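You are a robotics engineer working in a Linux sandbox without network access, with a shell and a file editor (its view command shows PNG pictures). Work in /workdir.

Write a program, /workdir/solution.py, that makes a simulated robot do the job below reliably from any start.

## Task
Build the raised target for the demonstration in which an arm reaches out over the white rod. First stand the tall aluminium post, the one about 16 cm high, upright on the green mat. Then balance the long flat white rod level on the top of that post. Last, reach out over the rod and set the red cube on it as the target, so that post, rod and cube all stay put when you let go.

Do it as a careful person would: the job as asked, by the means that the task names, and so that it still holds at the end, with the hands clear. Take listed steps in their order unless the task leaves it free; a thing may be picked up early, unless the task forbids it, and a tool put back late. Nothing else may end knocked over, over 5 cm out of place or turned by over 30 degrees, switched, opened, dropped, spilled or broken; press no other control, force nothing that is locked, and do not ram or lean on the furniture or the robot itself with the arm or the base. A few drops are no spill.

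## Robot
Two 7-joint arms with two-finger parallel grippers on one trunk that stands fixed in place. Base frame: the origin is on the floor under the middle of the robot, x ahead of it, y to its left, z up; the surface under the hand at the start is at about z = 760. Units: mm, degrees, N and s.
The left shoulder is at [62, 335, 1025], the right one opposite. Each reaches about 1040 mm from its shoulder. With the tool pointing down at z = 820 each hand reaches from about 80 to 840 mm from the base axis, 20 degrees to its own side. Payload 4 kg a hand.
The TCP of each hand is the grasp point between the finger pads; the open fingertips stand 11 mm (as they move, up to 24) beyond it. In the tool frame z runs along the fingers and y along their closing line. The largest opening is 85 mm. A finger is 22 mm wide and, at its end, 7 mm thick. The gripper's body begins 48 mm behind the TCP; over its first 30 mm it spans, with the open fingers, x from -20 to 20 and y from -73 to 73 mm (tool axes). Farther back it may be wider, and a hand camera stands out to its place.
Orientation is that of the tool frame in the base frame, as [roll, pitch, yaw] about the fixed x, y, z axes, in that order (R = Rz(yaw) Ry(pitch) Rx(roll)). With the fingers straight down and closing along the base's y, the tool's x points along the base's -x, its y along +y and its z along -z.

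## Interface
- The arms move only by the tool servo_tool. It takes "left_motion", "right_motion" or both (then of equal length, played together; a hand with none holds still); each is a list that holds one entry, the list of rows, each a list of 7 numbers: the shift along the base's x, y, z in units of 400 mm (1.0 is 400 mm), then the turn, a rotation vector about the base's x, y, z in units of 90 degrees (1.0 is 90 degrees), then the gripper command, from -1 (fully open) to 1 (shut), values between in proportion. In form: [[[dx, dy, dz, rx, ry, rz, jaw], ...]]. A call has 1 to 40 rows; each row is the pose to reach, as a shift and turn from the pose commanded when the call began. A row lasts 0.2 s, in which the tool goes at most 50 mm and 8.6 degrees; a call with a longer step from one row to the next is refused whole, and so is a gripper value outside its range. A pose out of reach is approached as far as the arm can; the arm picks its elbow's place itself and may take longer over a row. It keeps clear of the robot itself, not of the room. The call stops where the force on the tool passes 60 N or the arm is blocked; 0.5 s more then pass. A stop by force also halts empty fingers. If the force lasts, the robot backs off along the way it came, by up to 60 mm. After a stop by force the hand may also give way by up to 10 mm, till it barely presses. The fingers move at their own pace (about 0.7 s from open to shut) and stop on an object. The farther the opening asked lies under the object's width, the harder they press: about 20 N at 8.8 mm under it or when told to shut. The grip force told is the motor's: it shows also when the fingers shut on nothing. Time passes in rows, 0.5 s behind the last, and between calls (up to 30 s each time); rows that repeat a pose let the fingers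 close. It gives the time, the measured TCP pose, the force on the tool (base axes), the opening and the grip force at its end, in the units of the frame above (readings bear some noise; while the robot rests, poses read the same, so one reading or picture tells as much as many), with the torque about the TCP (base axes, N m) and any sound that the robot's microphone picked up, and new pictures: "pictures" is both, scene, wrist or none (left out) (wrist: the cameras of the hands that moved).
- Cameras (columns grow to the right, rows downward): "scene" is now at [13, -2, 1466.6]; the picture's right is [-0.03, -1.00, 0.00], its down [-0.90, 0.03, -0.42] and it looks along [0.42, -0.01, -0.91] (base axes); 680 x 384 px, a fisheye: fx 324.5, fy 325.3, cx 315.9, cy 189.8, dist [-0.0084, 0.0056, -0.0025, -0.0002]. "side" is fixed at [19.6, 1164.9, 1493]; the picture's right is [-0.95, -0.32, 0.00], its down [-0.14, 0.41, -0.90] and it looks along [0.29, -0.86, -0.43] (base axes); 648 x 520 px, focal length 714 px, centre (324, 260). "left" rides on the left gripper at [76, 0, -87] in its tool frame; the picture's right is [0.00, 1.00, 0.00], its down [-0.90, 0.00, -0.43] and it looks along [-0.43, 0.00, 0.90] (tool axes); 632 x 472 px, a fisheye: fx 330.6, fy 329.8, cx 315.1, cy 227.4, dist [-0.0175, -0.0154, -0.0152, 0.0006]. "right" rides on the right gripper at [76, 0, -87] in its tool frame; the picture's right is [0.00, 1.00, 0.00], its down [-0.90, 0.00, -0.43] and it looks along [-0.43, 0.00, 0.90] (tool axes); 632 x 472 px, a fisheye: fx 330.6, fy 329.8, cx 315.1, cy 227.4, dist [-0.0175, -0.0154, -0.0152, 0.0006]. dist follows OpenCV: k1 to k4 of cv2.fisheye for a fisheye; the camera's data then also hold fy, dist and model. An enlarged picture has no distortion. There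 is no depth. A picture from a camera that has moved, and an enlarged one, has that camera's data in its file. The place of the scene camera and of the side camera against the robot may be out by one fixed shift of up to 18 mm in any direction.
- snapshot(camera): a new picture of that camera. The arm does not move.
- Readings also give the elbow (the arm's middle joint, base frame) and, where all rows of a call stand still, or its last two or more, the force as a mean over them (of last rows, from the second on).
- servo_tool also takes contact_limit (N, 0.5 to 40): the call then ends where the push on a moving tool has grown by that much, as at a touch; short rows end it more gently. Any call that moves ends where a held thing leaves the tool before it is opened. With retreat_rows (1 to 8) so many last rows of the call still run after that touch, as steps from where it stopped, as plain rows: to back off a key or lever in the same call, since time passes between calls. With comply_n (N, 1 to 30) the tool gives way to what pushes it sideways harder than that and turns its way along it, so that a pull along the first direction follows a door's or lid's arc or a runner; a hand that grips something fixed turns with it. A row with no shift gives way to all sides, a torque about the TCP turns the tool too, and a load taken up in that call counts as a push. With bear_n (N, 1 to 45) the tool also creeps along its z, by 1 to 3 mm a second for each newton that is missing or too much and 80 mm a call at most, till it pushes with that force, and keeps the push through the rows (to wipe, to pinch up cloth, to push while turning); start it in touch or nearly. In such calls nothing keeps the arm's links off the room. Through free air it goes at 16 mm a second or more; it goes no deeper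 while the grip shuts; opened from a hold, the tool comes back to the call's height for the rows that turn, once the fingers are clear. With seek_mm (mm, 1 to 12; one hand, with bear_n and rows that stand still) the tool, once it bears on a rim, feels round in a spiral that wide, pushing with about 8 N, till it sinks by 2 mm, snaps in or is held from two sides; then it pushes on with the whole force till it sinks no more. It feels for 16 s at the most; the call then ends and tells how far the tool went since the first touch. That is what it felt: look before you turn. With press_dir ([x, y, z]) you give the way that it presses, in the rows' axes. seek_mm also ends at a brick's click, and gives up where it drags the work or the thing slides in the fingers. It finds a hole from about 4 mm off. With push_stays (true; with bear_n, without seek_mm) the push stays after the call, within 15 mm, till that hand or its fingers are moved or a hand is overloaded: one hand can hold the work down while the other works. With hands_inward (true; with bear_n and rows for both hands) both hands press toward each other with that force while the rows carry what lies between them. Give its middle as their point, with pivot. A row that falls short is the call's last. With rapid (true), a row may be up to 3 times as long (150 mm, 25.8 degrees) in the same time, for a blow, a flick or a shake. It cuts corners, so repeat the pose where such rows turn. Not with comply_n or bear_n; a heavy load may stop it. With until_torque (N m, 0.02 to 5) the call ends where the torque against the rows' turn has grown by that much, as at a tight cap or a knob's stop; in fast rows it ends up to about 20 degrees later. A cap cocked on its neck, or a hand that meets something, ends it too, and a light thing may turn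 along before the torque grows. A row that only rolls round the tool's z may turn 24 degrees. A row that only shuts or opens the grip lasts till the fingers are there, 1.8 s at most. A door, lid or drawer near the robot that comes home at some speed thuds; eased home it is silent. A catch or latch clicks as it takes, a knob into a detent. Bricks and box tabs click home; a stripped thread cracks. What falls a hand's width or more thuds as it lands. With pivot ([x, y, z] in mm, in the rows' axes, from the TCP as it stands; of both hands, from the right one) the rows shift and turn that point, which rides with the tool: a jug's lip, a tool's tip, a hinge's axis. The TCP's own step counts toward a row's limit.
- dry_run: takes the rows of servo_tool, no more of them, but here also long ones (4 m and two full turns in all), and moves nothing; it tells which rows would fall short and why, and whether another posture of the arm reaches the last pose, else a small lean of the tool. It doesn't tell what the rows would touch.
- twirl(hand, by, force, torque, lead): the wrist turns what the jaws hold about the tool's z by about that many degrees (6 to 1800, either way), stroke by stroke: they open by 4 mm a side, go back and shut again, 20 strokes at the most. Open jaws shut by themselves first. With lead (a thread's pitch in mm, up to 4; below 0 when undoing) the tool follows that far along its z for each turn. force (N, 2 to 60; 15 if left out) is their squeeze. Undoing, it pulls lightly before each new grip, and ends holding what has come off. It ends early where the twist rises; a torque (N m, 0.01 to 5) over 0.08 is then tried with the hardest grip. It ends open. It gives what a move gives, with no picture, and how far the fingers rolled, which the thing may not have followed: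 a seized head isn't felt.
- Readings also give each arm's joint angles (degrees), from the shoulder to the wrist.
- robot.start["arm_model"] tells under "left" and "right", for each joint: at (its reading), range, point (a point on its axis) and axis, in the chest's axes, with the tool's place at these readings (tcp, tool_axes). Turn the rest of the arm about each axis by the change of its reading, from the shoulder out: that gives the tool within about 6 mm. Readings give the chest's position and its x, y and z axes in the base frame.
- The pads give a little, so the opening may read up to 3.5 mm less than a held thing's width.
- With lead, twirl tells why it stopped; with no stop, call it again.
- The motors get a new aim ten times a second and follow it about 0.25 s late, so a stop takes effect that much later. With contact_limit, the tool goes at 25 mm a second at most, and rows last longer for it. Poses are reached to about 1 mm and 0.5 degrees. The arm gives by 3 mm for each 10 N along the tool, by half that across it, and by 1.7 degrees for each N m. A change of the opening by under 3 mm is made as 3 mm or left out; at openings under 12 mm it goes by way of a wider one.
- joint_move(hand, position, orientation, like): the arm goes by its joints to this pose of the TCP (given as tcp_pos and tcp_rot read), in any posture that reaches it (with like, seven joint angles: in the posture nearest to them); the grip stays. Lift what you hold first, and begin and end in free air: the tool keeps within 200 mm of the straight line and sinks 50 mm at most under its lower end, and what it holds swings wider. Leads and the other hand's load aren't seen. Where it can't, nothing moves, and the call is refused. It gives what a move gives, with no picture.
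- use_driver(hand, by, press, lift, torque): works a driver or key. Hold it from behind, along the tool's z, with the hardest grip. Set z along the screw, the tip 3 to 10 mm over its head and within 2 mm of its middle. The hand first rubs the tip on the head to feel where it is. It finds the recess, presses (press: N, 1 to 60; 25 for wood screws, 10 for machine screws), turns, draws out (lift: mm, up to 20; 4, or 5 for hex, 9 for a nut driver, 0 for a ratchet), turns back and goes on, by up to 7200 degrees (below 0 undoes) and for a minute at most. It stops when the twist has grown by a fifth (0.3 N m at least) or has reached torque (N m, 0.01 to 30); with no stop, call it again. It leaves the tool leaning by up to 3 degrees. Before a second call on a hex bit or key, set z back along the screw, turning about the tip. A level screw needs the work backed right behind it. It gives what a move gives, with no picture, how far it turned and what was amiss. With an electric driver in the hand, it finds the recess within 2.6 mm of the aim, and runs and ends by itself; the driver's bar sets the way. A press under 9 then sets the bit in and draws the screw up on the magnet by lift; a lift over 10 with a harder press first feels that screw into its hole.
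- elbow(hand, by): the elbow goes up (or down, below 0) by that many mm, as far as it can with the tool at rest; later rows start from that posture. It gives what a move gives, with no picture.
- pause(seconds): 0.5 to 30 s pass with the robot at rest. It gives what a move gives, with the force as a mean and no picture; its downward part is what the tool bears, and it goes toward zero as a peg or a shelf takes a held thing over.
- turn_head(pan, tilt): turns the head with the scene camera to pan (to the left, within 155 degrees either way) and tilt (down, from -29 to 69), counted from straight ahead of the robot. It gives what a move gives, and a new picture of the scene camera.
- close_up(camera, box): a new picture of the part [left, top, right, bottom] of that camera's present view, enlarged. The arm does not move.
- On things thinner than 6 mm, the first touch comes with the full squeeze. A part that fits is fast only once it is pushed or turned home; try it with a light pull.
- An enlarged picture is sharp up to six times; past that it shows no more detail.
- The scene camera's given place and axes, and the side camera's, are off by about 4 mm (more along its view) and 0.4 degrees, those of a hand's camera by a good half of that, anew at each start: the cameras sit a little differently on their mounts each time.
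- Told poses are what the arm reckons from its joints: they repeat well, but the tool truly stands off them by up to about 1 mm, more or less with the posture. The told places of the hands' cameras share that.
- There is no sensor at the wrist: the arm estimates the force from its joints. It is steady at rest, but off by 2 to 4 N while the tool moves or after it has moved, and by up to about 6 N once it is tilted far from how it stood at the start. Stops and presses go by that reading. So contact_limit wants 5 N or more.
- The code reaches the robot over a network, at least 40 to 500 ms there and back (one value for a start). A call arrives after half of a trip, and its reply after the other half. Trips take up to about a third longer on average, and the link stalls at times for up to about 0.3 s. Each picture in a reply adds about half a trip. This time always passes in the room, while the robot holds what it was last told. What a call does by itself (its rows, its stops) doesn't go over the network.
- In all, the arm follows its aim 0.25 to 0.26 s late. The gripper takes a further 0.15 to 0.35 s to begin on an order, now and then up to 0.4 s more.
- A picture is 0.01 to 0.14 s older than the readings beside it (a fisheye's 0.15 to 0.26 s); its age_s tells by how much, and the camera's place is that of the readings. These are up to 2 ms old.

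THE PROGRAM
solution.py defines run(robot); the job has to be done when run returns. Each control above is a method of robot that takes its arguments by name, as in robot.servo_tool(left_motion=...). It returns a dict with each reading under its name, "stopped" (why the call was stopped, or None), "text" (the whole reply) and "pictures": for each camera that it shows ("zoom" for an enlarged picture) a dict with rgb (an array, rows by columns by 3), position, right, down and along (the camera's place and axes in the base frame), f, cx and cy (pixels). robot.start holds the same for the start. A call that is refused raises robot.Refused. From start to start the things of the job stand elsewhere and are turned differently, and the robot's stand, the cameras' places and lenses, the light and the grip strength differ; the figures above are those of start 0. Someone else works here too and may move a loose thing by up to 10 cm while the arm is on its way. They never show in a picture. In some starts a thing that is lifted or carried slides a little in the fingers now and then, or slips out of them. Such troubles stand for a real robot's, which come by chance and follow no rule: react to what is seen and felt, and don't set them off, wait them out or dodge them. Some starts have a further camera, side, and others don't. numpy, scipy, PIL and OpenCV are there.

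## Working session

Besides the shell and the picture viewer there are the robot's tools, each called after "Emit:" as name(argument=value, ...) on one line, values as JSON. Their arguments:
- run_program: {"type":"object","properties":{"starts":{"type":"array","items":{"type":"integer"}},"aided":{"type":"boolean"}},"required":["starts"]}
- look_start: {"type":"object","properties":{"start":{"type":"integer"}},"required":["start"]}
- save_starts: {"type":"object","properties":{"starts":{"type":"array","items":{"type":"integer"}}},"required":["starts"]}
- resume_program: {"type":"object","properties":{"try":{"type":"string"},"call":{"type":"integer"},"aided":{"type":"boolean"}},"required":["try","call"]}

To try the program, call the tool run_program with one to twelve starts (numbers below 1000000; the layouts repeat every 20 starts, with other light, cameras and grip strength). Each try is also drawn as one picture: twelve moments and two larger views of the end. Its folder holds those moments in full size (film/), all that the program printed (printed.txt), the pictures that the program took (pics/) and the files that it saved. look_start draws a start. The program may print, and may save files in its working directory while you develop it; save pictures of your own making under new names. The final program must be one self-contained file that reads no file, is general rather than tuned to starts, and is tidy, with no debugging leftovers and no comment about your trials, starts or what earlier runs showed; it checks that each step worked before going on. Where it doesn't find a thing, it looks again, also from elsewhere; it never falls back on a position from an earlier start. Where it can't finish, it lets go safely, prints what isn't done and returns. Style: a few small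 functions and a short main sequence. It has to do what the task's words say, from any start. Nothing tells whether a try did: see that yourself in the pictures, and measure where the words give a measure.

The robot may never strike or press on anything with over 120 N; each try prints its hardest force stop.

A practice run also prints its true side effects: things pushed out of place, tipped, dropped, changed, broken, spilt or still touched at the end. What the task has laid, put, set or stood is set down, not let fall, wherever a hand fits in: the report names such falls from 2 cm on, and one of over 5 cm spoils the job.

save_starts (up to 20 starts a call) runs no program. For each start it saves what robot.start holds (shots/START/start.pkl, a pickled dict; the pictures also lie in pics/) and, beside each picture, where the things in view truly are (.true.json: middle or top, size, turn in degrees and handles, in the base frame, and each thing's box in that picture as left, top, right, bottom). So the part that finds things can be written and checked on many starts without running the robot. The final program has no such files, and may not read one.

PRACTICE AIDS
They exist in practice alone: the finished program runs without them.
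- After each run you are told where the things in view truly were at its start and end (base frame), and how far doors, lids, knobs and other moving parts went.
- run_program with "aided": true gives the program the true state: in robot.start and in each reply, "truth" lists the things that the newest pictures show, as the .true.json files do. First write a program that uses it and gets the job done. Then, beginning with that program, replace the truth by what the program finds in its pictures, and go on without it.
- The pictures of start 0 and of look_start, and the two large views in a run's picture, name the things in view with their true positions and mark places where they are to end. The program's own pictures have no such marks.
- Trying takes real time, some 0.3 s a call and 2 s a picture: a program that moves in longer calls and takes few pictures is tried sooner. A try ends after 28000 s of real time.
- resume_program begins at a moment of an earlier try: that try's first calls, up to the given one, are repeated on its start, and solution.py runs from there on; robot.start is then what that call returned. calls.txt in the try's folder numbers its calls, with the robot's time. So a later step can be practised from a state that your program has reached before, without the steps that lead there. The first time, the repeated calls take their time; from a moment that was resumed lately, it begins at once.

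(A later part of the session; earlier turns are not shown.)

Emit:
run_program(starts=[86,81,90,91,92,93,94,95])

```text
start 86: the program ran to its end; ended at 348 s after 152 calls; force stops 0; side effects: none; picture: runs/042_start86/film.png
truly, at the start (base frame, mm): aluminium profile post middle [947.0, -118.0, 840.0], turned 83.0 degrees; green grid mat middle [736.0, 110.0, 761.0], turned -90.0 degrees; white rod middle [473.0, -104.0, 764.0], turned -178.0 degrees; aluminium post top top [947.0, -118.0, 920.0], turned 81.0 degrees; red cube middle [489.0, -201.0, 775.0], turned 44.0 degrees; grave key middle [487.0, -359.0, 791.0], slid to -0.0 (shut 0.0, open 3.0); esc key middle [507.0, -349.0, 793.0], slid to -0.0 (shut 0.0, open 3.0); tab key middle [472.0, -372.0, 790.0], slid to -0.0 (shut 0.0, open 3.0); caps key middle [456.0, -382.0, 788.0], slid to -0.0 (shut 0.0, open 3.0); ctrl key middle [421.0, -397.0, 785.0], slid to -0.0 (shut 0.0, open 3.0); shift key middle [442.0, -395.0, 787.0], slid to -0.0 (shut 0.0, open 3.0); one key middle [496.0, -376.0, 791.0], slid to -0.0 (shut 0.0, open 3.0); media web key middle [535.0, -340.0, 793.0], slid to -0.0 (shut 0.0, open 1.0); letter q key middle [483.0, -393.0, 790.0], slid to -0.0 (shut 0.0, open 3.0); letter a key middle [468.0, -406.0, 788.0], slid to -0.0 (shut 0.0, open 3.0); two key middle [504.0, -393.0, 791.0], slid to -0.0 (shut 0.0, open 3.0)
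truly, at the end (base frame, mm): aluminium profile post middle [578.0, 216.0, 843.0], turned 121.0 degrees; green grid mat middle [736.0, 110.0, 761.0], turned -90.0 degrees; white rod middle [580.0, 217.0, 927.0], turned 90.0 degrees; aluminium post top top [578.0, 216.0, 923.0], turned 119.0 degrees; red cube middle [580.0, 216.0, 940.0], turned 0.0 degrees; space key middle [479.0, -512.0, 785.0], slid to -0.0 (shut 0.0, open 3.0); right alt key middle [514.0, -582.0, 785.0], slid to -0.0 (shut 0.0, open 3.0); letter m key middle [507.0, -525.0, 787.0], slid to -0.0 (shut 0.0, open 3.0); letter n key middle [498.0, -508.0, 787.0], slid to -0.0 (shut 0.0, open 3.0); comma key middle [515.0, -542.0, 787.0], slid to -0.0 (shut 0.0, open 3.0); letter b key middle [490.0, -491.0, 787.0], slid to -0.0 (shut 0.0, open 3.0); dot key middle [524.0, -559.0, 787.0], slid to -0.0 (shut 0.0, open 3.0); letter v key middle [481.0, -474.0, 787.0], slid to -0.0 (shut 0.0, open 3.0); menu key middle [525.0, -603.0, 785.0], slid to -0.0 (shut 0.0, open 3.0); slash key middle [532.0, -576.0, 787.0], slid to -0.0 (shut 0.0, open 3.0); letter j key middle [519.0, -508.0, 788.0], slid to -0.0 (shut 0.0, open 3.0)
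truly, parts that move: grave key slides from 0 (shut) to 3 (open) mm: -0 at the start, -0 to -0 on the way, -0 at the end; esc key slides from 0 (shut) to 3 (open) mm: -0 at the start, -0 to -0 on the way, -0 at the end; tab key slides from 0 (shut) to 3 (open) mm: -0 at the start, -0 to -0 on the way, -0 at the end; caps key slides from 0 (shut) to 3 (open) mm: -0 at the start, -0 to -0 on the way, -0 at the end; ctrl key slides from 0 (shut) to 3 (open) mm: -0 at the start, -0 to -0 on the way, -0 at the end; shift key slides from 0 (shut) to 3 (open) mm: -0 at the start, -0 to -0 on the way, -0 at the end; one key slides from 0 (shut) to 3 (open) mm: -0 at the start, -0 to -0 on the way, -0 at the end; media web key slides from 0 (shut) to 1 (open) mm: -0 at the start, -0 to -0 on the way, -0 at the end
Setback: stopped in row 5 (right hand): the held thing left the tool; the commanded pose is now the measured one
Post, rod and cube are in place.

start 81: the program ran to its end; ended at 348 s after 185 calls; force stops 0; side effects: none; picture: runs/042_start81/film.png
truly, at the start (base frame, mm): aluminium profile post middle [800.0, -184.0, 840.0], turned 87.0 degrees; green grid mat middle [736.0, 110.0, 761.0], turned -90.0 degrees; white rod middle [259.0, -6.0, 764.0], turned -79.0 degrees; aluminium post top top [800.0, -184.0, 920.0], turned 85.0 degrees; red cube middle [671.0, -74.0, 775.0], turned 65.0 degrees; esc key middle [507.0, -349.0, 793.0], slid to -0.0 (shut 0.0, open 3.0); grave key middle [487.0, -359.0, 791.0], slid to -0.0 (shut 0.0, open 3.0); media web key middle [535.0, -340.0, 793.0], slid to -0.0 (shut 0.0, open 1.0); tab key middle [472.0, -372.0, 790.0], slid to -0.0 (shut 0.0, open 3.0); caps key middle [456.0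, -382.0, 788.0], slid to -0.0 (shut 0.0, open 3.0); one key middle [496.0, -376.0, 791.0], slid to -0.0 (shut 0.0, open 3.0); media mail key middle [543.0, -357.0, 793.0], slid to -0.0 (shut 0.0, open 1.0); shift key middle [442.0, -395.0, 787.0], slid to -0.0 (shut 0.0, open 3.0); letter q key middle [483.0, -393.0, 790.0], slid to -0.0 (shut 0.0, open 3.0); ctrl key middle [421.0, -397.0, 785.0], slid to -0.0 (shut 0.0, open 3.0); function one key middle [524.0, -383.0, 793.0], slid to -0.0 (shut 0.0, open 3.0)
truly, at the end (base frame, mm): aluminium profile post middle [560.0, 191.0, 843.0], turned 120.0 degrees; green grid mat middle [736.0, 110.0, 761.0], turned -90.0 degrees; white rod middle [561.0, 192.0, 927.0], turned -105.0 degrees; aluminium post top top [560.0, 191.0, 923.0], turned 118.0 degrees; red cube middle [562.0, 190.0, 940.0], turned -15.0 degrees; space key middle [479.0, -512.0, 785.0], slid to -0.0 (shut 0.0, open 3.0); right alt key middle [514.0, -582.0, 785.0], slid to -0.0 (shut 0.0, open 3.0); letter m key middle [507.0, -525.0, 787.0], slid to -0.0 (shut 0.0, open 3.0); letter n key middle [498.0, -508.0, 787.0], slid to -0.0 (shut 0.0, open 3.0); comma key middle [515.0, -542.0, 787.0], slid to -0.0 (shut 0.0, open 3.0); letter b key middle [490.0, -491.0, 787.0], slid to -0.0 (shut 0.0, open 3.0); dot key middle [524.0, -559.0, 787.0], slid to -0.0 (shut 0.0, open 3.0); letter v key middle [481.0, -474.0, 787.0], slid to -0.0 (shut 0.0, open 3.0); menu key middle [525.0, -603.0, 785.0], slid to -0.0 (shut 0.0, open 3.0); slash key middle [532.0, -576.0, 787.0], slid to -0.0 (shut 0.0, open 3.0); letter j key middle [519.0, -508.0, 788.0], slid to -0.0 (shut 0.0, open 3.0)
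truly, parts that move: esc key slides from 0 (shut) to 3 (open) mm: -0 at the start, -0 to -0 on the way, -0 at the end; grave key slides from 0 (shut) to 3 (open) mm: -0 at the start, -0 to -0 on the way, -0 at the end; media web key slides from 0 (shut) to 1 (open) mm: -0 at the start, -0 to -0 on the way, -0 at the end; tab key slides from 0 (shut) to 3 (open) mm: -0 at the start, -0 to -0 on the way, -0 at the end; caps key slides from 0 (shut) to 3 (open) mm: -0 at the start, -0 to -0 on the way, -0 at the end; one key slides from 0 (shut) to 3 (open) mm: -0 at the start, -0 to -0 on the way, -0 at the end; media mail key slides from 0 (shut) to 1 (open) mm: -0 at the start, -0 to -0 on the way, -0 at the end; shift key slides from 0 (shut) to 3 (open) mm: -0 at the start, -0 to -0 on the way, -0 at the end
Setback: stopped in row 10 (left hand): the held thing left the tool; the commanded pose is now the measured one
Setback: stopped in row 10 (left hand): the held thing left the tool; the commanded pose is now the measured one
Post, rod and cube are in place.

start 90: the program ran to its end; ended at 244 s after 117 calls; force stops 0; side effects: none; picture: runs/042_start90/film.png
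truly, at the start (base frame, mm): aluminium profile post middle [1008.0, -29.0, 840.0], turned -21.0 degrees; green grid mat middle [736.0, 160.0, 761.0], turned -90.0 degrees; white rod middle [369.0, 105.0, 764.0], turned 108.0 degrees; aluminium post top top [1008.0, -29.0, 920.0], turned -23.0 degrees; red cube middle [701.0, -201.0, 775.0], turned 129.0 degrees; grave key middle [487.0, -309.0, 791.0], slid to -0.0 (shut 0.0, open 3.0); esc key middle [507.0, -299.0, 793.0], slid to -0.0 (shut 0.0, open 3.0); tab key middle [472.0, -322.0, 790.0], slid to -0.0 (shut 0.0, open 3.0); caps key middle [456.0, -332.0, 788.0], slid to -0.0 (shut 0.0, open 3.0); media web key middle [535.0, -290.0, 793.0], slid to -0.0 (shut 0.0, open 1.0); one key middle [496.0, -326.0, 791.0], slid to -0.0 (shut 0.0, open 3.0); shift key middle [442.0, -345.0, 787.0], slid to -0.0 (shut 0.0, open 3.0); ctrl key middle [421.0, -347.0, 785.0], slid to -0.0 (shut 0.0, open 3.0); letter q key middle [483.0, -343.0, 790.0], slid to -0.0 (shut 0.0, open 3.0); media mail key middle [543.0, -307.0, 793.0], slid to -0.0 (shut 0.0, open 1.0); two key middle [504.0, -343.0, 791.0], slid to -0.0 (shut 0.0, open 3.0)
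truly, at the end (base frame, mm): aluminium profile post middle [590.0, 242.0, 843.0], turned 30.0 degrees; green grid mat middle [736.0, 160.0, 761.0], turned -90.0 degrees; white rod middle [589.0, 242.0, 927.0], turned 90.0 degrees; aluminium post top top [590.0, 242.0, 923.0], turned 28.0 degrees; red cube middle [590.0, 236.0, 940.0], turned 90.0 degrees; right alt key middle [514.0, -532.0, 785.0], slid to -0.0 (shut 0.0, open 3.0); menu key middle [525.0, -553.0, 785.0], slid to -0.0 (shut 0.0, open 3.0); space key middle [479.0, -462.0, 785.0], slid to -0.0 (shut 0.0, open 3.0); right ctrl key middle [537.0, -577.0, 785.0], slid to -0.0 (shut 0.0, open 3.0); dot key middle [524.0, -509.0, 787.0], slid to -0.0 (shut 0.0, open 3.0); comma key middle [515.0, -492.0, 787.0], slid to -0.0 (shut 0.0, open 3.0); slash key middle [532.0, -526.0, 787.0], slid to -0.0 (shut 0.0, open 3.0); letter m key middle [507.0, -475.0, 787.0], slid to -0.0 (shut 0.0, open 3.0); right shift key middle [548.0, -557.0, 787.0], slid to -0.0 (shut 0.0, open 3.0); letter n key middle [498.0, -458.0, 787.0], slid to -0.0 (shut 0.0, open 3.0); left key middle [550.0, -603.0, 785.0], slid to -0.0 (shut 0.0, open 3.0)
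truly, parts that move: grave key slides from 0 (shut) to 3 (open) mm: -0 at the start, -0 to -0 on the way, -0 at the end; esc key slides from 0 (shut) to 3 (open) mm: -0 at the start, -0 to -0 on the way, -0 at the end; tab key slides from 0 (shut) to 3 (open) mm: -0 at the start, -0 to -0 on the way, -0 at the end; caps key slides from 0 (shut) to 3 (open) mm: -0 at the start, -0 to -0 on the way, -0 at the end; media web key slides from 0 (shut) to 1 (open) mm: -0 at the start, -0 to -0 on the way, -0 at the end; one key slides from 0 (shut) to 3 (open) mm: -0 at the start, -0 to -0 on the way, -0 at the end; shift key slides from 0 (shut) to 3 (open) mm: -0 at the start, -0 to -0 on the way, -0 at the end; ctrl key slides from 0 (shut) to 3 (open) mm: -0 at the start, -0 to -0 on the way, -0 at the end
Post, rod and cube are in place.

start 91: the program ran to its end; ended at 290 s after 150 calls; force stops 0; side effects: none; picture: runs/042_start91/film.png
truly, at the start (base frame, mm): aluminium profile post middle [607.0, -228.0, 840.0], turned 105.0 degrees; green grid mat middle [736.0, 60.0, 761.0], turned -90.0 degrees; white rod middle [420.0, -149.0, 764.0], turned 3.0 degrees; aluminium post top top [607.0, -228.0, 920.0], turned 103.0 degrees; red cube middle [690.0, -290.0, 775.0], turned 101.0 degrees; one key middle [496.0, -426.0, 791.0], slid to -0.0 (shut 0.0, open 3.0); esc key middle [507.0, -399.0, 793.0], slid to -0.0 (shut 0.0, open 3.0); function one key middle [524.0, -433.0, 793.0], slid to -0.0 (shut 0.0, open 3.0); grave key middle [487.0, -409.0, 791.0], slid to -0.0 (shut 0.0, open 3.0); two key middle [504.0, -443.0, 791.0], slid to -0.0 (shut 0.0, open 3.0); letter q key middle [483.0, -443.0, 790.0], slid to -0.0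 (shut 0.0, open 3.0); tab key middle [472.0, -422.0, 790.0], slid to -0.0 (shut 0.0, open 3.0); function two key middle [532.0, -450.0, 793.0], slid to -0.0 (shut 0.0, open 3.0); three key middle [513.0, -460.0, 791.0], slid to -0.0 (shut 0.0, open 3.0); letter w key middle [491.0, -460.0, 790.0], slid to -0.0 (shut 0.0, open 3.0); media mail key middle [543.0, -407.0, 793.0], slid to -0.0 (shut 0.0, open 1.0)
truly, at the end (base frame, mm): aluminium profile post middle [575.0, 143.0, 843.0], turned 150.0 degrees; green grid mat middle [736.0, 60.0, 761.0], turned -90.0 degrees; white rod middle [575.0, 145.0, 927.0], turned -90.0 degrees; aluminium post top top [575.0, 143.0, 923.0], turned 148.0 degrees; red cube middle [575.0, 144.0, 940.0], turned 90.0 degrees; space key middle [479.0, -562.0, 785.0], slid to -0.0 (shut 0.0, open 3.0); alt key middle [444.0, -492.0, 785.0], slid to -0.0 (shut 0.0, open 3.0); letter v key middle [481.0, -524.0, 787.0], slid to -0.0 (shut 0.0, open 3.0); letter b key middle [490.0, -541.0, 787.0], slid to -0.0 (shut 0.0, open 3.0); letter c key middle [473.0, -507.0, 787.0], slid to -0.0 (shut 0.0, open 3.0); letter n key middle [498.0, -558.0, 787.0], slid to -0.0 (shut 0.0, open 3.0); letter x key middle [464.0, -490.0, 787.0], slid to -0.0 (shut 0.0, open 3.0); fn key middle [433.0, -471.0, 785.0], slid to -0.0 (shut 0.0, open 3.0); letter m key middle [507.0, -575.0, 787.0], slid to -0.0 (shut 0.0, open 3.0); letter z key middle [455.0, -473.0, 787.0], slid to -0.0 (shut 0.0, open 3.0); letter g key middle [502.0, -524.0, 788.0], slid to -0.0 (shut 0.0, open 3.0)
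truly, parts that move: one key slides from 0 (shut) to 3 (open) mm: -0 at the start, -0 to -0 on the way, -0 at the end; esc key slides from 0 (shut) to 3 (open) mm: -0 at the start, -0 to -0 on the way, -0 at the end; function one key slides from 0 (shut) to 3 (open) mm: -0 at the start, -0 to -0 on the way, -0 at the end; grave key slides from 0 (shut) to 3 (open) mm: -0 at the start, -0 to -0 on the way, -0 at the end; two key slides from 0 (shut) to 3 (open) mm: -0 at the start, -0 to -0 on the way, -0 at the end; letter q key slides from 0 (shut) to 3 (open) mm: -0 at the start, -0 to -0 on the way, -0 at the end; tab key slides from 0 (shut) to 3 (open) mm: -0 at the start, -0 to -0 on the way, -0 at the end; function two key slides from 0 (shut) to 3 (open) mm: -0 at the start, -0 to -0 on the way, -0 at the end
Setback: stopped in row 21 (left hand): the held thing left the tool; the commanded pose is now the measured one
Post, rod and cube are in place.

start 92: the program ran to its end; ended at 383 s after 186 calls; force stops 0; side effects: none; picture: runs/042_start92/film.png
truly, at the start (base frame, mm): aluminium profile post middle [733.0, -80.0, 840.0], turned -58.0 degrees; green grid mat middle [786.0, 110.0, 761.0], turned -90.0 degrees; white rod middle [502.0, 57.0, 764.0], turned -92.0 degrees; aluminium post top top [733.0, -80.0, 920.0], turned -60.0 degrees; red cube middle [716.0, -226.0, 775.0], turned -56.0 degrees; esc key middle [557.0, -349.0, 793.0], slid to -0.0 (shut 0.0, open 3.0); grave key middle [537.0, -359.0, 791.0], slid to -0.0 (shut 0.0, open 3.0); tab key middle [522.0, -372.0, 790.0], slid to -0.0 (shut 0.0, open 3.0); media web key middle [585.0, -340.0, 793.0], slid to -0.0 (shut 0.0, open 1.0); caps key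 middle [506.0, -382.0, 788.0], slid to -0.0 (shut 0.0, open 3.0); one key middle [546.0, -376.0, 791.0], slid to -0.0 (shut 0.0, open 3.0); ctrl key middle [471.0, -397.0, 785.0], slid to -0.0 (shut 0.0, open 3.0); shift key middle [492.0, -395.0, 787.0], slid to -0.0 (shut 0.0, open 3.0); media mail key middle [593.0, -357.0, 793.0], slid to -0.0 (shut 0.0, open 1.0); letter q key middle [533.0, -393.0, 790.0], slid to -0.0 (shut 0.0, open 3.0); function one key middle [574.0, -383.0, 793.0], slid to -0.0 (shut 0.0, open 3.0)
truly, at the end (base frame, mm): aluminium profile post middle [608.0, 196.0, 843.0], turned -91.0 degrees; green grid mat middle [786.0, 110.0, 761.0], turned -90.0 degrees; white rod middle [612.0, 195.0, 927.0], turned -90.0 degrees; aluminium post top top [608.0, 196.0, 923.0], turned -93.0 degrees; red cube middle [612.0, 194.0, 940.0], turned -90.0 degrees; space key middle [529.0, -512.0, 785.0], slid to -0.0 (shut 0.0, open 3.0); alt key middle [494.0, -442.0, 785.0], slid to -0.0 (shut 0.0, open 3.0); letter b key middle [540.0, -491.0, 787.0], slid to -0.0 (shut 0.0, open 3.0); letter n key middle [548.0, -508.0, 787.0], slid to -0.0 (shut 0.0, open 3.0); letter v key middle [531.0, -474.0, 787.0], slid to -0.0 (shut 0.0, open 3.0); letter m key middle [557.0, -525.0, 787.0], slid to -0.0 (shut 0.0, open 3.0); right alt key middle [564.0, -582.0, 785.0], slid to -0.0 (shut 0.0, open 3.0); letter c key middle [523.0, -457.0, 787.0], slid to -0.0 (shut 0.0, open 3.0); comma key middle [565.0, -542.0, 787.0], slid to -0.0 (shut 0.0, open 3.0); fn key middle [483.0, -421.0, 785.0], slid to -0.0 (shut 0.0, open 3.0); letter x key middle [514.0, -440.0, 787.0], slid to -0.0 (shut 0.0, open 3.0)
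truly, parts that move: esc key slides from 0 (shut) to 3 (open) mm: -0 at the start, -0 to -0 on the way, -0 at the end; grave key slides from 0 (shut) to 3 (open) mm: -0 at the start, -0 to -0 on the way, -0 at the end; tab key slides from 0 (shut) to 3 (open) mm: -0 at the start, -0 to -0 on the way, -0 at the end; media web key slides from 0 (shut) to 1 (open) mm: -0 at the start, -0 to -0 on the way, -0 at the end; caps key slides from 0 (shut) to 3 (open) mm: -0 at the start, -0 to -0 on the way, -0 at the end; one key slides from 0 (shut) to 3 (open) mm: -0 at the start, -0 to -0 on the way, -0 at the end; ctrl key slides from 0 (shut) to 3 (open) mm: -0 at the start, -0 to -0 on the way, -0 at the end; shift key slides from 0 (shut) to 3 (open) mm: -0 at the start, -0 to -0 on the way, -0 at the end
Setback: stopped in row 11 (right hand): the held thing left the tool; the commanded pose is now the measured one
Setback: stopped in row 4 (left hand): the held thing left the tool; the commanded pose is now the measured one
Post, rod and cube are in place.

start 93: the program ran to its end; ended at 242 s after 112 calls; force stops 0; side effects: none; picture: runs/042_start93/film.png
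truly, at the start (base frame, mm): aluminium profile post middle [902.0, -140.0, 840.0], turned -126.0 degrees; green grid mat middle [736.0, 160.0, 761.0], turned -90.0 degrees; white rod middle [432.0, -159.0, 764.0], turned 180.0 degrees; aluminium post top top [902.0, -140.0, 920.0], turned -128.0 degrees; red cube middle [725.0, -182.0, 775.0], turned 16.0 degrees; grave key middle [487.0, -309.0, 791.0], slid to -0.0 (shut 0.0, open 3.0); tab key middle [472.0, -322.0, 790.0], slid to -0.0 (shut 0.0, open 3.0); esc key middle [507.0, -299.0, 793.0], slid to -0.0 (shut 0.0, open 3.0); caps key middle [456.0, -332.0, 788.0], slid to -0.0 (shut 0.0, open 3.0); shift key middle [442.0, -345.0, 787.0], slid to -0.0 (shut 0.0, open 3.0); one key middle [496.0, -326.0, 791.0], slid to -0.0 (shut 0.0, open 3.0); ctrl key middle [421.0, -347.0, 785.0], slid to -0.0 (shut 0.0, open 3.0); media web key middle [535.0, -290.0, 793.0], slid to -0.0 (shut 0.0, open 1.0); letter q key middle [483.0, -343.0, 790.0], slid to -0.0 (shut 0.0, open 3.0); letter a key middle [468.0, -356.0, 788.0], slid to -0.0 (shut 0.0, open 3.0); two key middle [504.0, -343.0, 791.0], slid to -0.0 (shut 0.0, open 3.0)
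truly, at the end (base frame, mm): aluminium profile post middle [584.0, 247.0, 843.0], turned -61.0 degrees; green grid mat middle [736.0, 160.0, 761.0], turned -90.0 degrees; white rod middle [583.0, 246.0, 927.0], turned -90.0 degrees; aluminium post top top [584.0, 247.0, 923.0], turned -63.0 degrees; red cube middle [584.0, 244.0, 940.0], turned -179.0 degrees; right alt key middle [514.0, -532.0, 785.0], slid to -0.0 (shut 0.0, open 3.0); menu key middle [525.0, -553.0, 785.0], slid to -0.0 (shut 0.0, open 3.0); space key middle [479.0, -462.0, 785.0], slid to -0.0 (shut 0.0, open 3.0); right ctrl key middle [537.0, -577.0, 785.0], slid to -0.0 (shut 0.0, open 3.0); dot key middle [524.0, -509.0, 787.0], slid to -0.0 (shut 0.0, open 3.0); comma key middle [515.0, -492.0, 787.0], slid to -0.0 (shut 0.0, open 3.0); slash key middle [532.0, -526.0, 787.0], slid to -0.0 (shut 0.0, open 3.0); letter m key middle [507.0, -475.0, 787.0], slid to -0.0 (shut 0.0, open 3.0); right shift key middle [548.0, -557.0, 787.0], slid to -0.0 (shut 0.0, open 3.0); letter n key middle [498.0, -458.0, 787.0], slid to -0.0 (shut 0.0, open 3.0); left key middle [550.0, -603.0, 785.0], slid to -0.0 (shut 0.0, open 3.0)
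truly, parts that move: grave key slides from 0 (shut) to 3 (open) mm: -0 at the start, -0 to -0 on the way, -0 at the end; tab key slides from 0 (shut) to 3 (open) mm: -0 at the start, -0 to -0 on the way, -0 at the end; esc key slides from 0 (shut) to 3 (open) mm: -0 at the start, -0 to -0 on the way, -0 at the end; caps key slides from 0 (shut) to 3 (open) mm: -0 at the start, -0 to -0 on the way, -0 at the end; shift key slides from 0 (shut) to 3 (open) mm: -0 at the start, -0 to -0 on the way, -0 at the end; one key slides from 0 (shut) to 3 (open) mm: -0 at the start, -0 to -0 on the way, -0 at the end; ctrl key slides from 0 (shut) to 3 (open) mm: -0 at the start, -0 to -0 on the way, -0 at the end; media web key slides from 0 (shut) to 1 (open) mm: -0 at the start, -0 to -0 on the way, -0 at the end
Post, rod and cube are in place.

start 94: the program ran to its end; ended at 351 s after 189 calls; force stops 0; side effects: none; picture: runs/042_start94/film.png
truly, at the start (base frame, mm): aluminium profile post middle [633.0, -143.0, 840.0], turned 66.0 degrees; green grid mat middle [786.0, 60.0, 761.0], turned -90.0 degrees; white rod middle [410.0, -60.0, 764.0], turned 89.0 degrees; aluminium post top top [633.0, -143.0, 920.0], turned 64.0 degrees; red cube middle [743.0, -137.0, 775.0], turned 19.0 degrees; grave key middle [537.0, -409.0, 791.0], slid to -0.0 (shut 0.0, open 3.0); esc key middle [557.0, -399.0, 793.0], slid to -0.0 (shut 0.0, open 3.0); tab key middle [522.0, -422.0, 790.0], slid to -0.0 (shut 0.0, open 3.0); caps key middle [506.0, -432.0, 788.0], slid to -0.0 (shut 0.0, open 3.0); ctrl key middle [471.0, -447.0, 785.0], slid to -0.0 (shut 0.0, open 3.0); media web key middle [585.0, -390.0, 793.0], slid to -0.0 (shut 0.0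, open 1.0); shift key middle [492.0, -445.0, 787.0], slid to -0.0 (shut 0.0, open 3.0); one key middle [546.0, -426.0, 791.0], slid to -0.0 (shut 0.0, open 3.0); paper letter x middle [648.0, 287.0, 762.0], turned -90.0 degrees; letter q key middle [533.0, -443.0, 790.0], slid to -0.0 (shut 0.0, open 3.0); media mail key middle [593.0, -407.0, 793.0], slid to -0.0 (shut 0.0, open 1.0)
truly, at the end (base frame, mm): aluminium profile post middle [618.0, 140.0, 843.0], turned 75.0 degrees; green grid mat middle [786.0, 60.0, 761.0], turned -90.0 degrees; white rod middle [617.0, 140.0, 927.0], turned 75.0 degrees; aluminium post top top [618.0, 140.0, 923.0], turned 73.0 degrees; red cube middle [617.0, 143.0, 940.0], turned 75.0 degrees; alt key middle [494.0, -492.0, 785.0], slid to -0.0 (shut 0.0, open 3.0); space key middle [529.0, -562.0, 785.0], slid to -0.0 (shut 0.0, open 3.0); fn key middle [483.0, -471.0, 785.0], slid to -0.0 (shut 0.0, open 3.0); letter c key middle [523.0, -507.0, 787.0], slid to -0.0 (shut 0.0, open 3.0); letter v key middle [531.0, -524.0, 787.0], slid to -0.0 (shut 0.0, open 3.0); letter x key middle [514.0, -490.0, 787.0], slid to -0.0 (shut 0.0, open 3.0); ctrl key middle [471.0, -447.0, 785.0], slid to -0.0 (shut 0.0, open 3.0); letter b key middle [540.0, -541.0, 787.0], slid to -0.0 (shut 0.0, open 3.0); letter z key middle [505.0, -473.0, 787.0], slid to -0.0 (shut 0.0, open 3.0); letter n key middle [548.0, -558.0, 787.0], slid to -0.0 (shut 0.0, open 3.0); shift key middle [492.0, -445.0, 787.0], slid to -0.0 (shut 0.0, open 3.0)
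truly, parts that move: grave key slides from 0 (shut) to 3 (open) mm: -0 at the start, -0 to -0 on the way, -0 at the end; esc key slides from 0 (shut) to 3 (open) mm: -0 at the start, -0 to -0 on the way, -0 at the end; tab key slides from 0 (shut) to 3 (open) mm: -0 at the start, -0 to -0 on the way, -0 at the end; caps key slides from 0 (shut) to 3 (open) mm: -0 at the start, -0 to -0 on the way, -0 at the end; ctrl key slides from 0 (shut) to 3 (open) mm: -0 at the start, -0 to -0 on the way, -0 at the end; media web key slides from 0 (shut) to 1 (open) mm: -0 at the start, -0 to -0 on the way, -0 at the end; shift key slides from 0 (shut) to 3 (open) mm: -0 at the start, -0 to -0 on the way, -0 at the end; one key slides from 0 (shut) to 3 (open) mm: -0 at the start, -0 to -0 on the way, -0 at the end
Setback: stopped in row 10 (left hand): the held thing left the tool; the commanded pose is now the measured one
Setback: stopped in row 4 (left hand): the held thing left the tool; the commanded pose is now the measured one
Post, rod and cube are in place.

start 95: the program ran to its end; ended at 223 s after 111 calls; force stops 0; side effects: none; picture: runs/042_start95/film.png
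truly, at the start (base frame, mm): aluminium profile post middle [832.0, -75.0, 840.0], turned 40.0 degrees; green grid mat middle [747.0, 139.0, 761.0], turned 84.0 degrees; white rod middle [388.0, 213.0, 764.0], turned 81.0 degrees; aluminium post top top [832.0, -75.0, 920.0], turned 38.0 degrees; red cube middle [547.0, -194.0, 775.0], turned 169.0 degrees; esc key middle [507.0, -299.0, 793.0], slid to -0.0 (shut 0.0, open 3.0); grave key middle [487.0, -309.0, 791.0], slid to -0.0 (shut 0.0, open 3.0); media web key middle [535.0, -290.0, 793.0], slid to -0.0 (shut 0.0, open 1.0); black notched shim middle [624.0, 113.0, 764.0], turned 84.0 degrees; tab key middle [472.0, -322.0, 790.0], slid to -0.0 (shut 0.0, open 3.0); one key middle [496.0, -326.0, 791.0], slid to -0.0 (shut 0.0, open 3.0); media mail key middle [543.0, -307.0, 793.0], slid to -0.0 (shut 0.0, open 1.0); caps key middle [456.0, -332.0, 788.0], slid to -0.0 (shut 0.0, open 3.0); function one key middle [524.0, -333.0, 793.0], slid to -0.0 (shut 0.0, open 3.0); letter q key middle [483.0, -343.0, 790.0], slid to -0.0 (shut 0.0, open 3.0); shift key middle [442.0, -345.0, 787.0], slid to -0.0 (shut 0.0, open 3.0)
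truly, at the end (base frame, mm): aluminium profile post middle [609.0, 235.0, 843.0], turned 105.0 degrees; green grid mat middle [747.0, 139.0, 761.0], turned 84.0 degrees; white rod middle [609.0, 234.0, 927.0], turned 90.0 degrees; aluminium post top top [609.0, 235.0, 923.0], turned 103.0 degrees; red cube middle [610.0, 231.0, 940.0], turned 179.0 degrees; right alt key middle [514.0, -532.0, 785.0], slid to -0.0 (shut 0.0, open 3.0); menu key middle [525.0, -553.0, 785.0], slid to -0.0 (shut 0.0, open 3.0); space key middle [479.0, -462.0, 785.0], slid to -0.0 (shut 0.0, open 3.0); right ctrl key middle [537.0, -577.0, 785.0], slid to -0.0 (shut 0.0, open 3.0); dot key middle [524.0, -509.0, 787.0], slid to -0.0 (shut 0.0, open 3.0); comma key middle [515.0, -492.0, 787.0], slid to -0.0 (shut 0.0, open 3.0); slash key middle [532.0, -526.0, 787.0], slid to -0.0 (shut 0.0, open 3.0); letter m key middle [507.0, -475.0, 787.0], slid to -0.0 (shut 0.0, open 3.0); right shift key middle [548.0, -557.0, 787.0], slid to -0.0 (shut 0.0, open 3.0); letter n key middle [498.0, -458.0, 787.0], slid to -0.0 (shut 0.0, open 3.0); left key middle [550.0, -603.0, 785.0], slid to -0.0 (shut 0.0, open 3.0)
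truly, parts that move: esc key slides from 0 (shut) to 3 (open) mm: -0 at the start, -0 to -0 on the way, -0 at the end; grave key slides from 0 (shut) to 3 (open) mm: -0 at the start, -0 to -0 on the way, -0 at the end; media web key slides from 0 (shut) to 1 (open) mm: -0 at the start, -0 to -0 on the way, -0 at the end; tab key slides from 0 (shut) to 3 (open) mm: -0 at the start, -0 to -0 on the way, -0 at the end; one key slides from 0 (shut) to 3 (open) mm: -0 at the start, -0 to -0 on the way, -0 at the end; media mail key slides from 0 (shut) to 1 (open) mm: -0 at the start, -0 to -0 on the way, -0 at the end; caps key slides from 0 (shut) to 3 (open) mm: -0 at the start, -0 to -0 on the way, -0 at the end; function one key slides from 0 (shut) to 3 (open) mm: -0 at the start, -0 to -0 on the way, -0 at the end
Post, rod and cube are in place.
```

```bash
cd /workdir && cmp solution.py dev/core.py && cmp solution.py dev/core_v8.py && wc -l solution.py && ls runs | tail -20
```

```text
764 solution.py
039_start72
040_start72
041_start80
041_start81
041_start82
041_start83
041_start84
041_start85
041_start86
041_start87
041_start88
041_start89
042_start81
042_start86
042_start90
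042_start91
042_start92
042_start93
042_start94
042_start95
```

```bash
cd /workdir && sed -n 1,400p solution.py
```

```text
"""Stand the post on the mat, balance the rod on the post and set the cube on the rod.

A pose is [x, y, z, yaw, pitch] in mm and degrees, the pitch tipping the top toward the yaw.
A hand's x points to its camera and its z up the wrist; the rod is long in x, the post in z.
"""
import collections
import contextlib
import itertools

import cv2
import numpy as np
from numpy.linalg import norm
from scipy.spatial.transform import Rotation

TABLE, MAT, TRAVEL_HEIGHT, LIFTING_REACH = 760.0, 763.0, 1040.0, 930.0
WORK_MIDDLE, WORK_EXTENT = np.array([630.0, 20, TABLE]), np.array([440, 460])
SHOULDERS = {"right": np.array([62.0, -335, 1025]), "left": np.array([62.0, 335, 1025])}
SIZES = {"post": np.array([40, 40, 160]), "rod": np.array([454, 40, 8]), "cube": np.array([30, 30, 30])}
SUPPORTS = {"rod": "post", "cube": "rod"}
PITCHES = {"post": [(0, 0), (90, 90)], "rod": [(0, 0), (2, 40)], "cube": [(0, 0)]}
ATTEMPTS = 24
RANDOM = np.random.default_rng(0)


class Setback(Exception):
    """A step did not work, and the table has to be looked at anew."""


def require(condition, complaint):
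    if not condition:
        raise Setback(complaint)


# Poses

def wrap(angle, period=360):
    return (angle + period / 2) % period - period / 2


def axes(pose):
    """The pose's rotation; a sixth number, where there is one, rolls the thing about its own z."""
    return Rotation.from_euler("zyz"[3 - pose.shape[-1]:], pose[..., :2:-1], degrees=True)


def shifted(pose, own=(0, 0, 0), up=0):
    return np.r_[pose[:3] + axes(pose).apply(own) + [0, 0, up], pose[3:]]


def at_height(pose, z):
    return np.r_[pose[:2], z, pose[3:]]


def offset(pose, origin):
    return axes(origin).inv().apply(pose[..., :3] - origin[:3])


def carried(rider, old, new):
    """Where the rider gets to as something fixed to it goes from the old pose to the new."""
    return np.r_[shifted(new, offset(rider, old))[:3], rider[3:] + new[3:] - old[3:]]


def apart(a, b):
    return norm(a[..., :2] - b[..., :2], axis=-1)


def half_height(kind, pitch):
    length, _, height = SIZES[kind]
    return (length * np.abs(np.sin(np.radians(pitch))) + height * np.abs(np.cos(np.radians(pitch)))) / 2


def corners(kind, pose, margin):
    box = np.array(list(itertools.product((-1, 1), repeat=3))) * (SIZES[kind] / 2 + margin)
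    return pose[:3] + axes(pose).apply(box)


def lies(pose):
    return abs(pose[4]) > 60


def namings(kind, pose):
    """The poses that a symmetric thing has all at once."""
    if kind == "rod":
        return [pose, np.r_[pose[:3], pose[3] + 180, -pose[4]]]
    if lies(pose):
        return [np.r_[pose[:3], pose[3] + turn, pitch] for turn in (0, 180) for pitch in (90, -90)]
    return [pose + [0, 0, 0, turn, 0] for turn in (0, 90, 180, 270)]


# Vision: the edges of a thing's known shape are fitted to those in a picture

def edge(line, normal, spacing, behind=(0, 0, 0), signed=True):
    """Samples of a line with its bright side on the left, seen while `behind` faces away.

    The shorter the normal of its face, the less the line counts when it is seen at a slant.
    """
    rows = []
    for a, b in zip(np.array(line[:-1], float), np.array(line[1:], float)):
        count = max(1, round(norm(b - a) / spacing))
        rows += [[*(a + (b - a) * (i + 0.5) / count), *(b - a) / norm(b - a), *normal, *behind, signed]
                 for i in range(count)]
    return np.array(rows)


def copies(edges, axis, angles):
    turns = [Rotation.from_euler(axis, angle, degrees=True) for angle in angles]
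    return np.vstack([np.c_[turn.apply(edges[:, :12].reshape(-1, 3)).reshape(-1, 12), edges[:, 12]]
                      for turn in turns])


def post_edges():
    slot = [(20, -4.1), (15.7, -4.1), (15.7, -10), (13.2, -10), (7.8, -4.4)]
    slot += [(x, -y) for x, y in slot[::-1]]
    hole = [(12.8, 12.8), (12.8, 17.8), (17.8, 17.8), (17.8, 12.8), (12.8, 12.8)]
    bore = [(0, 3.4), (2.4, 2.4), (3.4, 0)]
    end = [edge([(x, y, 80) for x, y in line], (0, 0, 0.17), 4) for line in (slot, hole, bore)]
    side = [edge([(20, -4.1, -78), (20, -4.1, 78)], (1, 0, 0), 6),
            edge([(20, 19.6, -78), (20, 19.6, 78)], (1, 0, 0), 12, signed=False),
            edge([(20, -19, 80), (20, -5, 80)], (1, 0, 0), 3, signed=False),
            edge([(20, 5, 80), (20, 19, 80)], (1, 0, 0), 3, signed=False)]
    return copies(copies(np.vstack(end + side), "z", (0, 90, 180, 270)), "x", (0, 180))


def foot_edges():
    """What shows of the post under the rod."""
    edges = post_edges()
    height, upright, signed = edges[:, 2], np.abs(edges[:, 5]) > 0.9, edges[:, 12] > 0
    return edges[(upright & (height < 40)) | ((height < -79) & ~signed)]


def rod_edges():
    """The flanks and ends of the bright band that the rod is from afar."""
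    side = edge([(-205, -17, 0), (205, -17, 0)], (0, 0, 1), 5)
    return copies(np.vstack([side, end_edges()]), "z", (0, 180))


def end_edges():
    return edge([(227, -16, -1), (227, 16, -1)], (0, 0, 1), 1.6)


def tip_edges():
    """The rod's end; an edge that runs on to either side, as the table's does, counts against it."""
    beyond = [edge([(227, y + 14, -1), (227, y, -1)], (0, 0, 1), 2.8) for y in (-40, 26)]
    return np.vstack([end_edges(), *beyond])


def rim_edges():
    """The rod's sharp rims around its middle."""
    return copies(edge([(-90, -20, 4), (90, -20, 4)], (0, 0, 1), 3), "z", (0, 180))


def cube_edges():
    outline = edge([(-13, -14.8, 14.8), (13, -14.8, 14.8)], (0, 0, 1), 4, behind=(0, -1, 0))
    face = copies(outline, "z", (0, 90, 180, 270))
    return np.vstack([copies(face, "x", (0, 90, 180, 270)), copies(face, "y", (90, 270))])


# The ballast counts as so many unmatched edges, so that no pose wins by turning its edges out of sight.
Model = collections.namedtuple("Model", "name kind edges blurs least_score ballast", defaults=[1e-6])
Fit = collections.namedtuple("Fit", "margin pose")
SEARCH_LIMITS = {"post": (20, 20, 20, 20), "rod": (100, 14, 14, 3), "cube": (12, 12, 10, 45)}
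MODELS = {model.name: model for model in (
    Model("post", "post", post_edges(), (2.5, 1.2, 0.5), 0.42),
    Model("post in the hand", "post", post_edges(), (2.5, 1.2, 0.5), 0.2, ballast=40),
    Model("post's foot", "post", foot_edges(), (2.5, 1.2, 0.5), 0.5),
    Model("rod", "rod", rod_edges(), (4, 3), 0.52),
    Model("rod's middle", "rod", rim_edges(), (1, 0.5), 0.3),
    Model("rod's end", "rod", tip_edges(), (3, 1), 0.42),
    Model("cube", "cube", cube_edges(), (2.5, 1.2, 0.5), 0.48))}


def camera_axes(picture):
    return np.array([picture["right"], picture["down"], picture["along"]])


def pixels(picture, x, y, z):
    """Columns and rows of points that are given in the camera's axes."""
    if picture.get("model") == "fisheye":
        radius = np.sqrt(x * x + y * y) + 1e-6
        angle = np.arctan2(radius, z)
        scale = angle * np.polyval(np.float32([*picture["dist"][::-1], 1]), angle * angle) / radius
    else:
        scale = 1 / np.maximum(z, 1)
    return (picture["cx"] + picture["f"] * x * scale,
            picture["cy"] + picture.get("fy", picture["f"]) * y * scale)


def project(picture, points):
    local = (points - picture["position"]) @ camera_axes(picture).T
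    return np.stack(pixels(picture, *np.moveaxis(local, -1, 0)), -1).astype(np.float32)


def sample(image, picture, points):
    return cv2.remap(np.float32(image), project(picture, points), None, cv2.INTER_LINEAR)


def snapshot(robot, camera):
    return dict(robot.snapshot(camera=camera)["pictures"][camera], camera=camera)


def enlarged(robot, picture, points):
    """A close-up of the part of a snapshot that shows the points."""
    spots, size = project(picture, points), np.array(picture["rgb"].shape[1::-1])
    box = np.r_[np.clip(spots.min(0), 0, size - 40), np.clip(spots.max(0), 40, size)]
    return robot.close_up(camera=picture["camera"], box=box.astype(int).tolist())["pictures"]["zoom"]


def colours(picture):
    """Where a picture has the green of the mat, and its brightness."""
    r, g, b = np.moveaxis(cv2.GaussianBlur(np.float32(picture["rgb"]), (0, 0), 1), -1, 0)
    return (g > 1.5 * r + 8) & (g > 0.75 * b), r + g + b


def looks_like_metal(picture, pose):
    green, brightness = colours(picture)
    body = pose[:3] + axes(pose).apply(RANDOM.uniform(-0.45, 0.45, (400, 3)) * SIZES["post"])
    dark = brightness < 0.2 * np.percentile(brightness, 95)
    return sample(green | dark, picture, body[None]).mean() < 0.4


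def edge_field(picture, model, pose, blur_mm):
    """The gradient of redness or brightness, scaled so that faint edges count almost like strong ones."""
    r, g, b = np.moveaxis(np.float32(picture["rgb"]), -1, 0)
    if model.kind == "cube":
        image = 0.15 * np.clip(2.5 * (r - np.maximum(g, b)) / (r + 12) - 0.3, 0, 1)
    else:
        image = np.log(r + g + b + 45)
    blur = max(0.9, blur_mm * picture["f"] / norm(pose[:3] - picture["position"]))
    field = blur * np.dstack(np.gradient(cv2.GaussianBlur(image, (0, 0), blur))[::-1])
    peak = cv2.dilate(norm(field, axis=2), np.ones((2 * int(blur) + 3,) * 2))
    return np.float32(field / (peak[..., None] + 0.008))


def match(picture, field, model, poses, samples=None):
    """For each pose, how well the edges lie on those of the picture: 1 at best, 0 by chance."""
    edges = np.random.default_rng(0).permutation(model.edges)[:samples]
    turn = np.float32(camera_axes(picture) @ axes(poses).as_matrix()).swapaxes(0, 1)
    centre = np.float32(camera_axes(picture) @ (poses[:, :3] - picture["position"]).T)[..., None]
    point, tangent, normal, behind = (turn @ np.float32(edges[:, i:i + 3].T) for i in (0, 3, 6, 9))
    point += centre
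    u, v = pixels(picture, *point)
    du, dv = np.subtract(pixels(picture, *(point + tangent)), (u, v))
    gu, gv = np.moveaxis(cv2.remap(field, u, v, cv2.INTER_LINEAR), -1, 0)
    across, along = (gu * dv - gv * du, gu * du + gv * dv) / (np.sqrt(du * du + dv * dv) + 1e-6)
    if model.name == "rod":
        return np.minimum(across[:, edges[:, 1] > 0].mean(1), across[:, edges[:, 1] < 0].mean(1))
    fit = np.where(edges[:, 12] > 0, across, np.abs(across) - np.abs(along))
    sight = point / norm(centre, axis=0)
    weight = np.clip(-5 * (sight * normal).sum(0), 0, 1) * ((sight * behind).sum(0) >= 0)
    return (fit * weight).sum(1) / (weight.sum(1) + model.ballast)


def scattered(pose, offsets):
    """The poses at these offsets (along, across, up, then its angles) from a pose."""
    turn = Rotation.from_euler("z", pose[3], degrees=True)
    return pose + np.c_[turn.apply(offsets[:, :3]), offsets[:, 3:]]


def refine(picture, model, guess, limits):
    """The best fit within the limits (along, across, up, yaw, pitch). A fallen post may also lie rolled."""
    guess, limits = np.r_[guess, 0], np.r_[limits, 12 * lies(guess)]
    mean, cover = np.zeros(6), np.eye(6) / 4
    for blur in model.blurs:
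        field = edge_field(picture, model, guess, blur)
        cover = cover + np.eye(6) / 200
        for count in (1000, 160, 160, 160, 160, 160):
            trials = np.clip(RANDOM.multivariate_normal(mean, cover, count), -1, 1)
            best = trials[match(picture, field, model, scattered(guess, trials * limits)).argsort()[-16:]]
            cover = 0.3 * cover + 0.7 * (best - mean).T @ (best - mean) / len(best)
            mean = best.mean(0)
    pose = scattered(guess, mean[None] * limits)
    plausible = not lies(guess) or looks_like_metal(picture, pose[0])
    return Fit(plausible * match(picture, field, model, pose)[0] - model.least_score, pose[0, :5])


def measure(picture, name, guess, limits):
    fit = refine(picture, MODELS[name], guess, limits)
    require(fit.margin > 0, f"the {name} is not where it was expected")
    return fit.pose


def ranked(fits):
    return sorted(fits, key=lambda fit: -fit.margin)


def distinct(kind, poses):
    """Drops each pose that is close to an earlier one."""
    while len(poses):
        yield poses[0]
        poses = poses[(np.abs(offset(poses, poses[0])) > SIZES[kind] / 2 + 10).any(1)]


def shortlist(picture, model, poses):
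    """The few distinct ones among many poses that fit the picture best."""
    field = edge_field(picture, model, poses.mean(0), model.blurs[0])
    for samples, keep in ((24 if model.kind == "rod" else 48, 2000), (300, 300)):
        parts = np.array_split(poses, len(poses) // 1000 + 1)
        scores = np.concatenate([match(picture, field, model, part, samples) for part in parts])
        poses = poses[scores.argsort()[:-keep:-1]]
    return itertools.islice(distinct(model.kind, poses), 4)


def closer_fit(robot, picture, model, guess, limits):
    """The best fit in a close-up. An upright post looks much alike at several turns, so each is tried."""
    zoom = enlarged(robot, picture, corners(model.kind, guess, 50))
    if model.kind != "post" or lies(guess):
        return refine(zoom, model, guess, limits / 2)
    guesses = (guess + [0, 0, 0, turn, 0] for turn in range(-36, 37, 18))
    return ranked(refine(zoom, model, turned, limits * [1, 1, 1, 0.5, 1]) for turned in guesses)[0]


def search(robot, picture, kind, floor, extent, pitches):
    """The best fit of a thing resting within extent of the point floor, as judged in close-ups."""
    model, count = MODELS[kind], 200000
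    pitch = RANDOM.uniform(*pitches, count)
    poses = np.c_[floor[:2] + extent * RANDOM.uniform(-1, 1, (count, 2)), floor[2] + half_height(kind, pitch),
                  RANDOM.uniform(-180, 180, count), pitch]
    limits = np.r_[SEARCH_LIMITS[kind], min(5, np.ptp(pitches))]
    fits = ranked(refine(picture, model, guess, limits) for guess in shortlist(picture, model, poses))
    rivals = np.array([fit.pose for fit in fits if fit.margin > fits[0].margin - 0.1])
    fits = ranked(closer_fit(robot, picture, model, guess, limits) for guess in distinct(kind, rivals))
    margin, pose = fits[0]
    ray = pose[:3] - picture["position"]
    return Fit(margin, pose + np.r_[ray * (floor[2] + half_height(kind, pose[4]) - pose[2]) / ray[2], 0, 0])


def centred(robot, picture, rod):
    """The rod's pose, set along its length by close-ups of its ends."""
    fits = [refine(enlarged(robot, picture, corners("cube", shifted(pose, (227, 0, 0)), 45)),
                   MODELS["rod's end"], pose, (25, 0, 0, 0, 0)) for pose in namings("rod", rod)]
    middles = np.array([fit.pose[:3] for fit in fits if fit.margin > 0])
    require(len(middles) and norm(middles[0] - middles[-1]) < 14, "the ends of the rod are unclear")
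    return np.r_[middles.mean(0), rod[3:]]


# Arms

class Hand:
    """One arm, moved from pose to pose."""

    def __init__(self, robot, name):
        self.robot, self.name, self.shoulder = robot, name, SHOULDERS[name]
        self.opening, self.trail = 85, []
        # The yaw counts on past half a turn with the wrist's joint, so that going to zero unwinds it.
        wrist = robot.start[name + "_joint angles"][-1]
        self.pose = np.array([0, 0, 0, -wrist * np.sign(self.shoulder[1]), 0])
        self.note(robot.start)

    def note(self, reply):
        tool = Rotation.from_euler("xyz", reply[self.name + "_tcp_rot"], degrees=True)
        self.turn = tool * Rotation.from_euler("x", 180, degrees=True)
        m = self.turn.as_matrix()
        yaw, pitch = np.degrees(np.arctan2([-m[0, 1], -m[2, 0]], [m[1, 1], m[2, 2]]))
        self.pose = np.r_[reply[self.name + "_tcp_pos"], self.pose[3] + wrap(yaw - self.pose[3]), pitch]
        self.width, self.elbow = reply[self.name + "_gripper_width"], reply[self.name + "_elbow"]

    def look(self):
        """A picture from the hand's camera, without the rows that its own palm fills."""
        picture = snapshot(self.robot, self.name)
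        palm = project(picture, shifted(self.pose, (18, 0, 48))[:3])
        return dict(picture, rgb=picture["rgb"][:int(palm[1])])

    def motion(self, poses):
        rows, last = [], np.zeros(3)
        for pose in poses:
            turn = (axes(pose) * self.turn.inv()).as_rotvec(degrees=True)
            last = min(turn, turn * (1 - 360 / max(norm(turn), 1e-6)), key=lambda way: norm(way - last))
            rows.append([*(pose[:3] - self.pose[:3]) / 400, *last / 90, 1 - 2 * self.opening / 85])
        return {self.name + "_motion": [np.array(rows).tolist()]}

    def servo(self, poses, **options):
        """Follows the poses and tells why the arm stopped early, if it did."""
        reply = self.robot.servo_tool(**self.motion(poses), **options)
        self.pose = poses[len(poses) // 2]
        self.note(reply)
        return reply["stopped"]

    def can_follow(self, path):
        poses = [pose for a, b in zip([self.pose] + path, path)
                 for pose in np.linspace(a, b, int(norm((b - a)[3:]) // 45) + 2)[1:]]
        return "fall short" not in self.robot.dry_run(**self.motion(poses))["text"]

    def move(self, goal, step=45, **options):
        way = goal - self.pose
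        count = int(1.5 * max(norm(way[:3]) / step, norm(way[3:]) / 7.5)) + 1
        share = np.linspace(0, 1, count + 1)[1:, None]
        for poses in np.array_split(self.pose + way * share ** 2 * (3 - 2 * share), (count + 29) // 30):
            stopped = self.servo(poses, **options)
            require(not stopped, stopped)
            if self.elbow[2] < 1020:
                self.note(self.robot.elbow(hand=self.name, by=200))

    def feel(self, expected):
        """Goes straight down to a touch; where that comes early, it tries a little to either side."""
        for aside in (0, 3, -3, 0):
            goal = shifted(expected, (0, aside, 0), up=-14)
            self.move(at_height(goal, min(self.pose[2] + 3, expected[2] + 18)), 20)
            touched = self.servo(np.linspace(self.pose, goal, 28)[1:], contact_limit=7)
            if self.pose[2] < expected[2] + 4:
                break
        return bool(touched)
```

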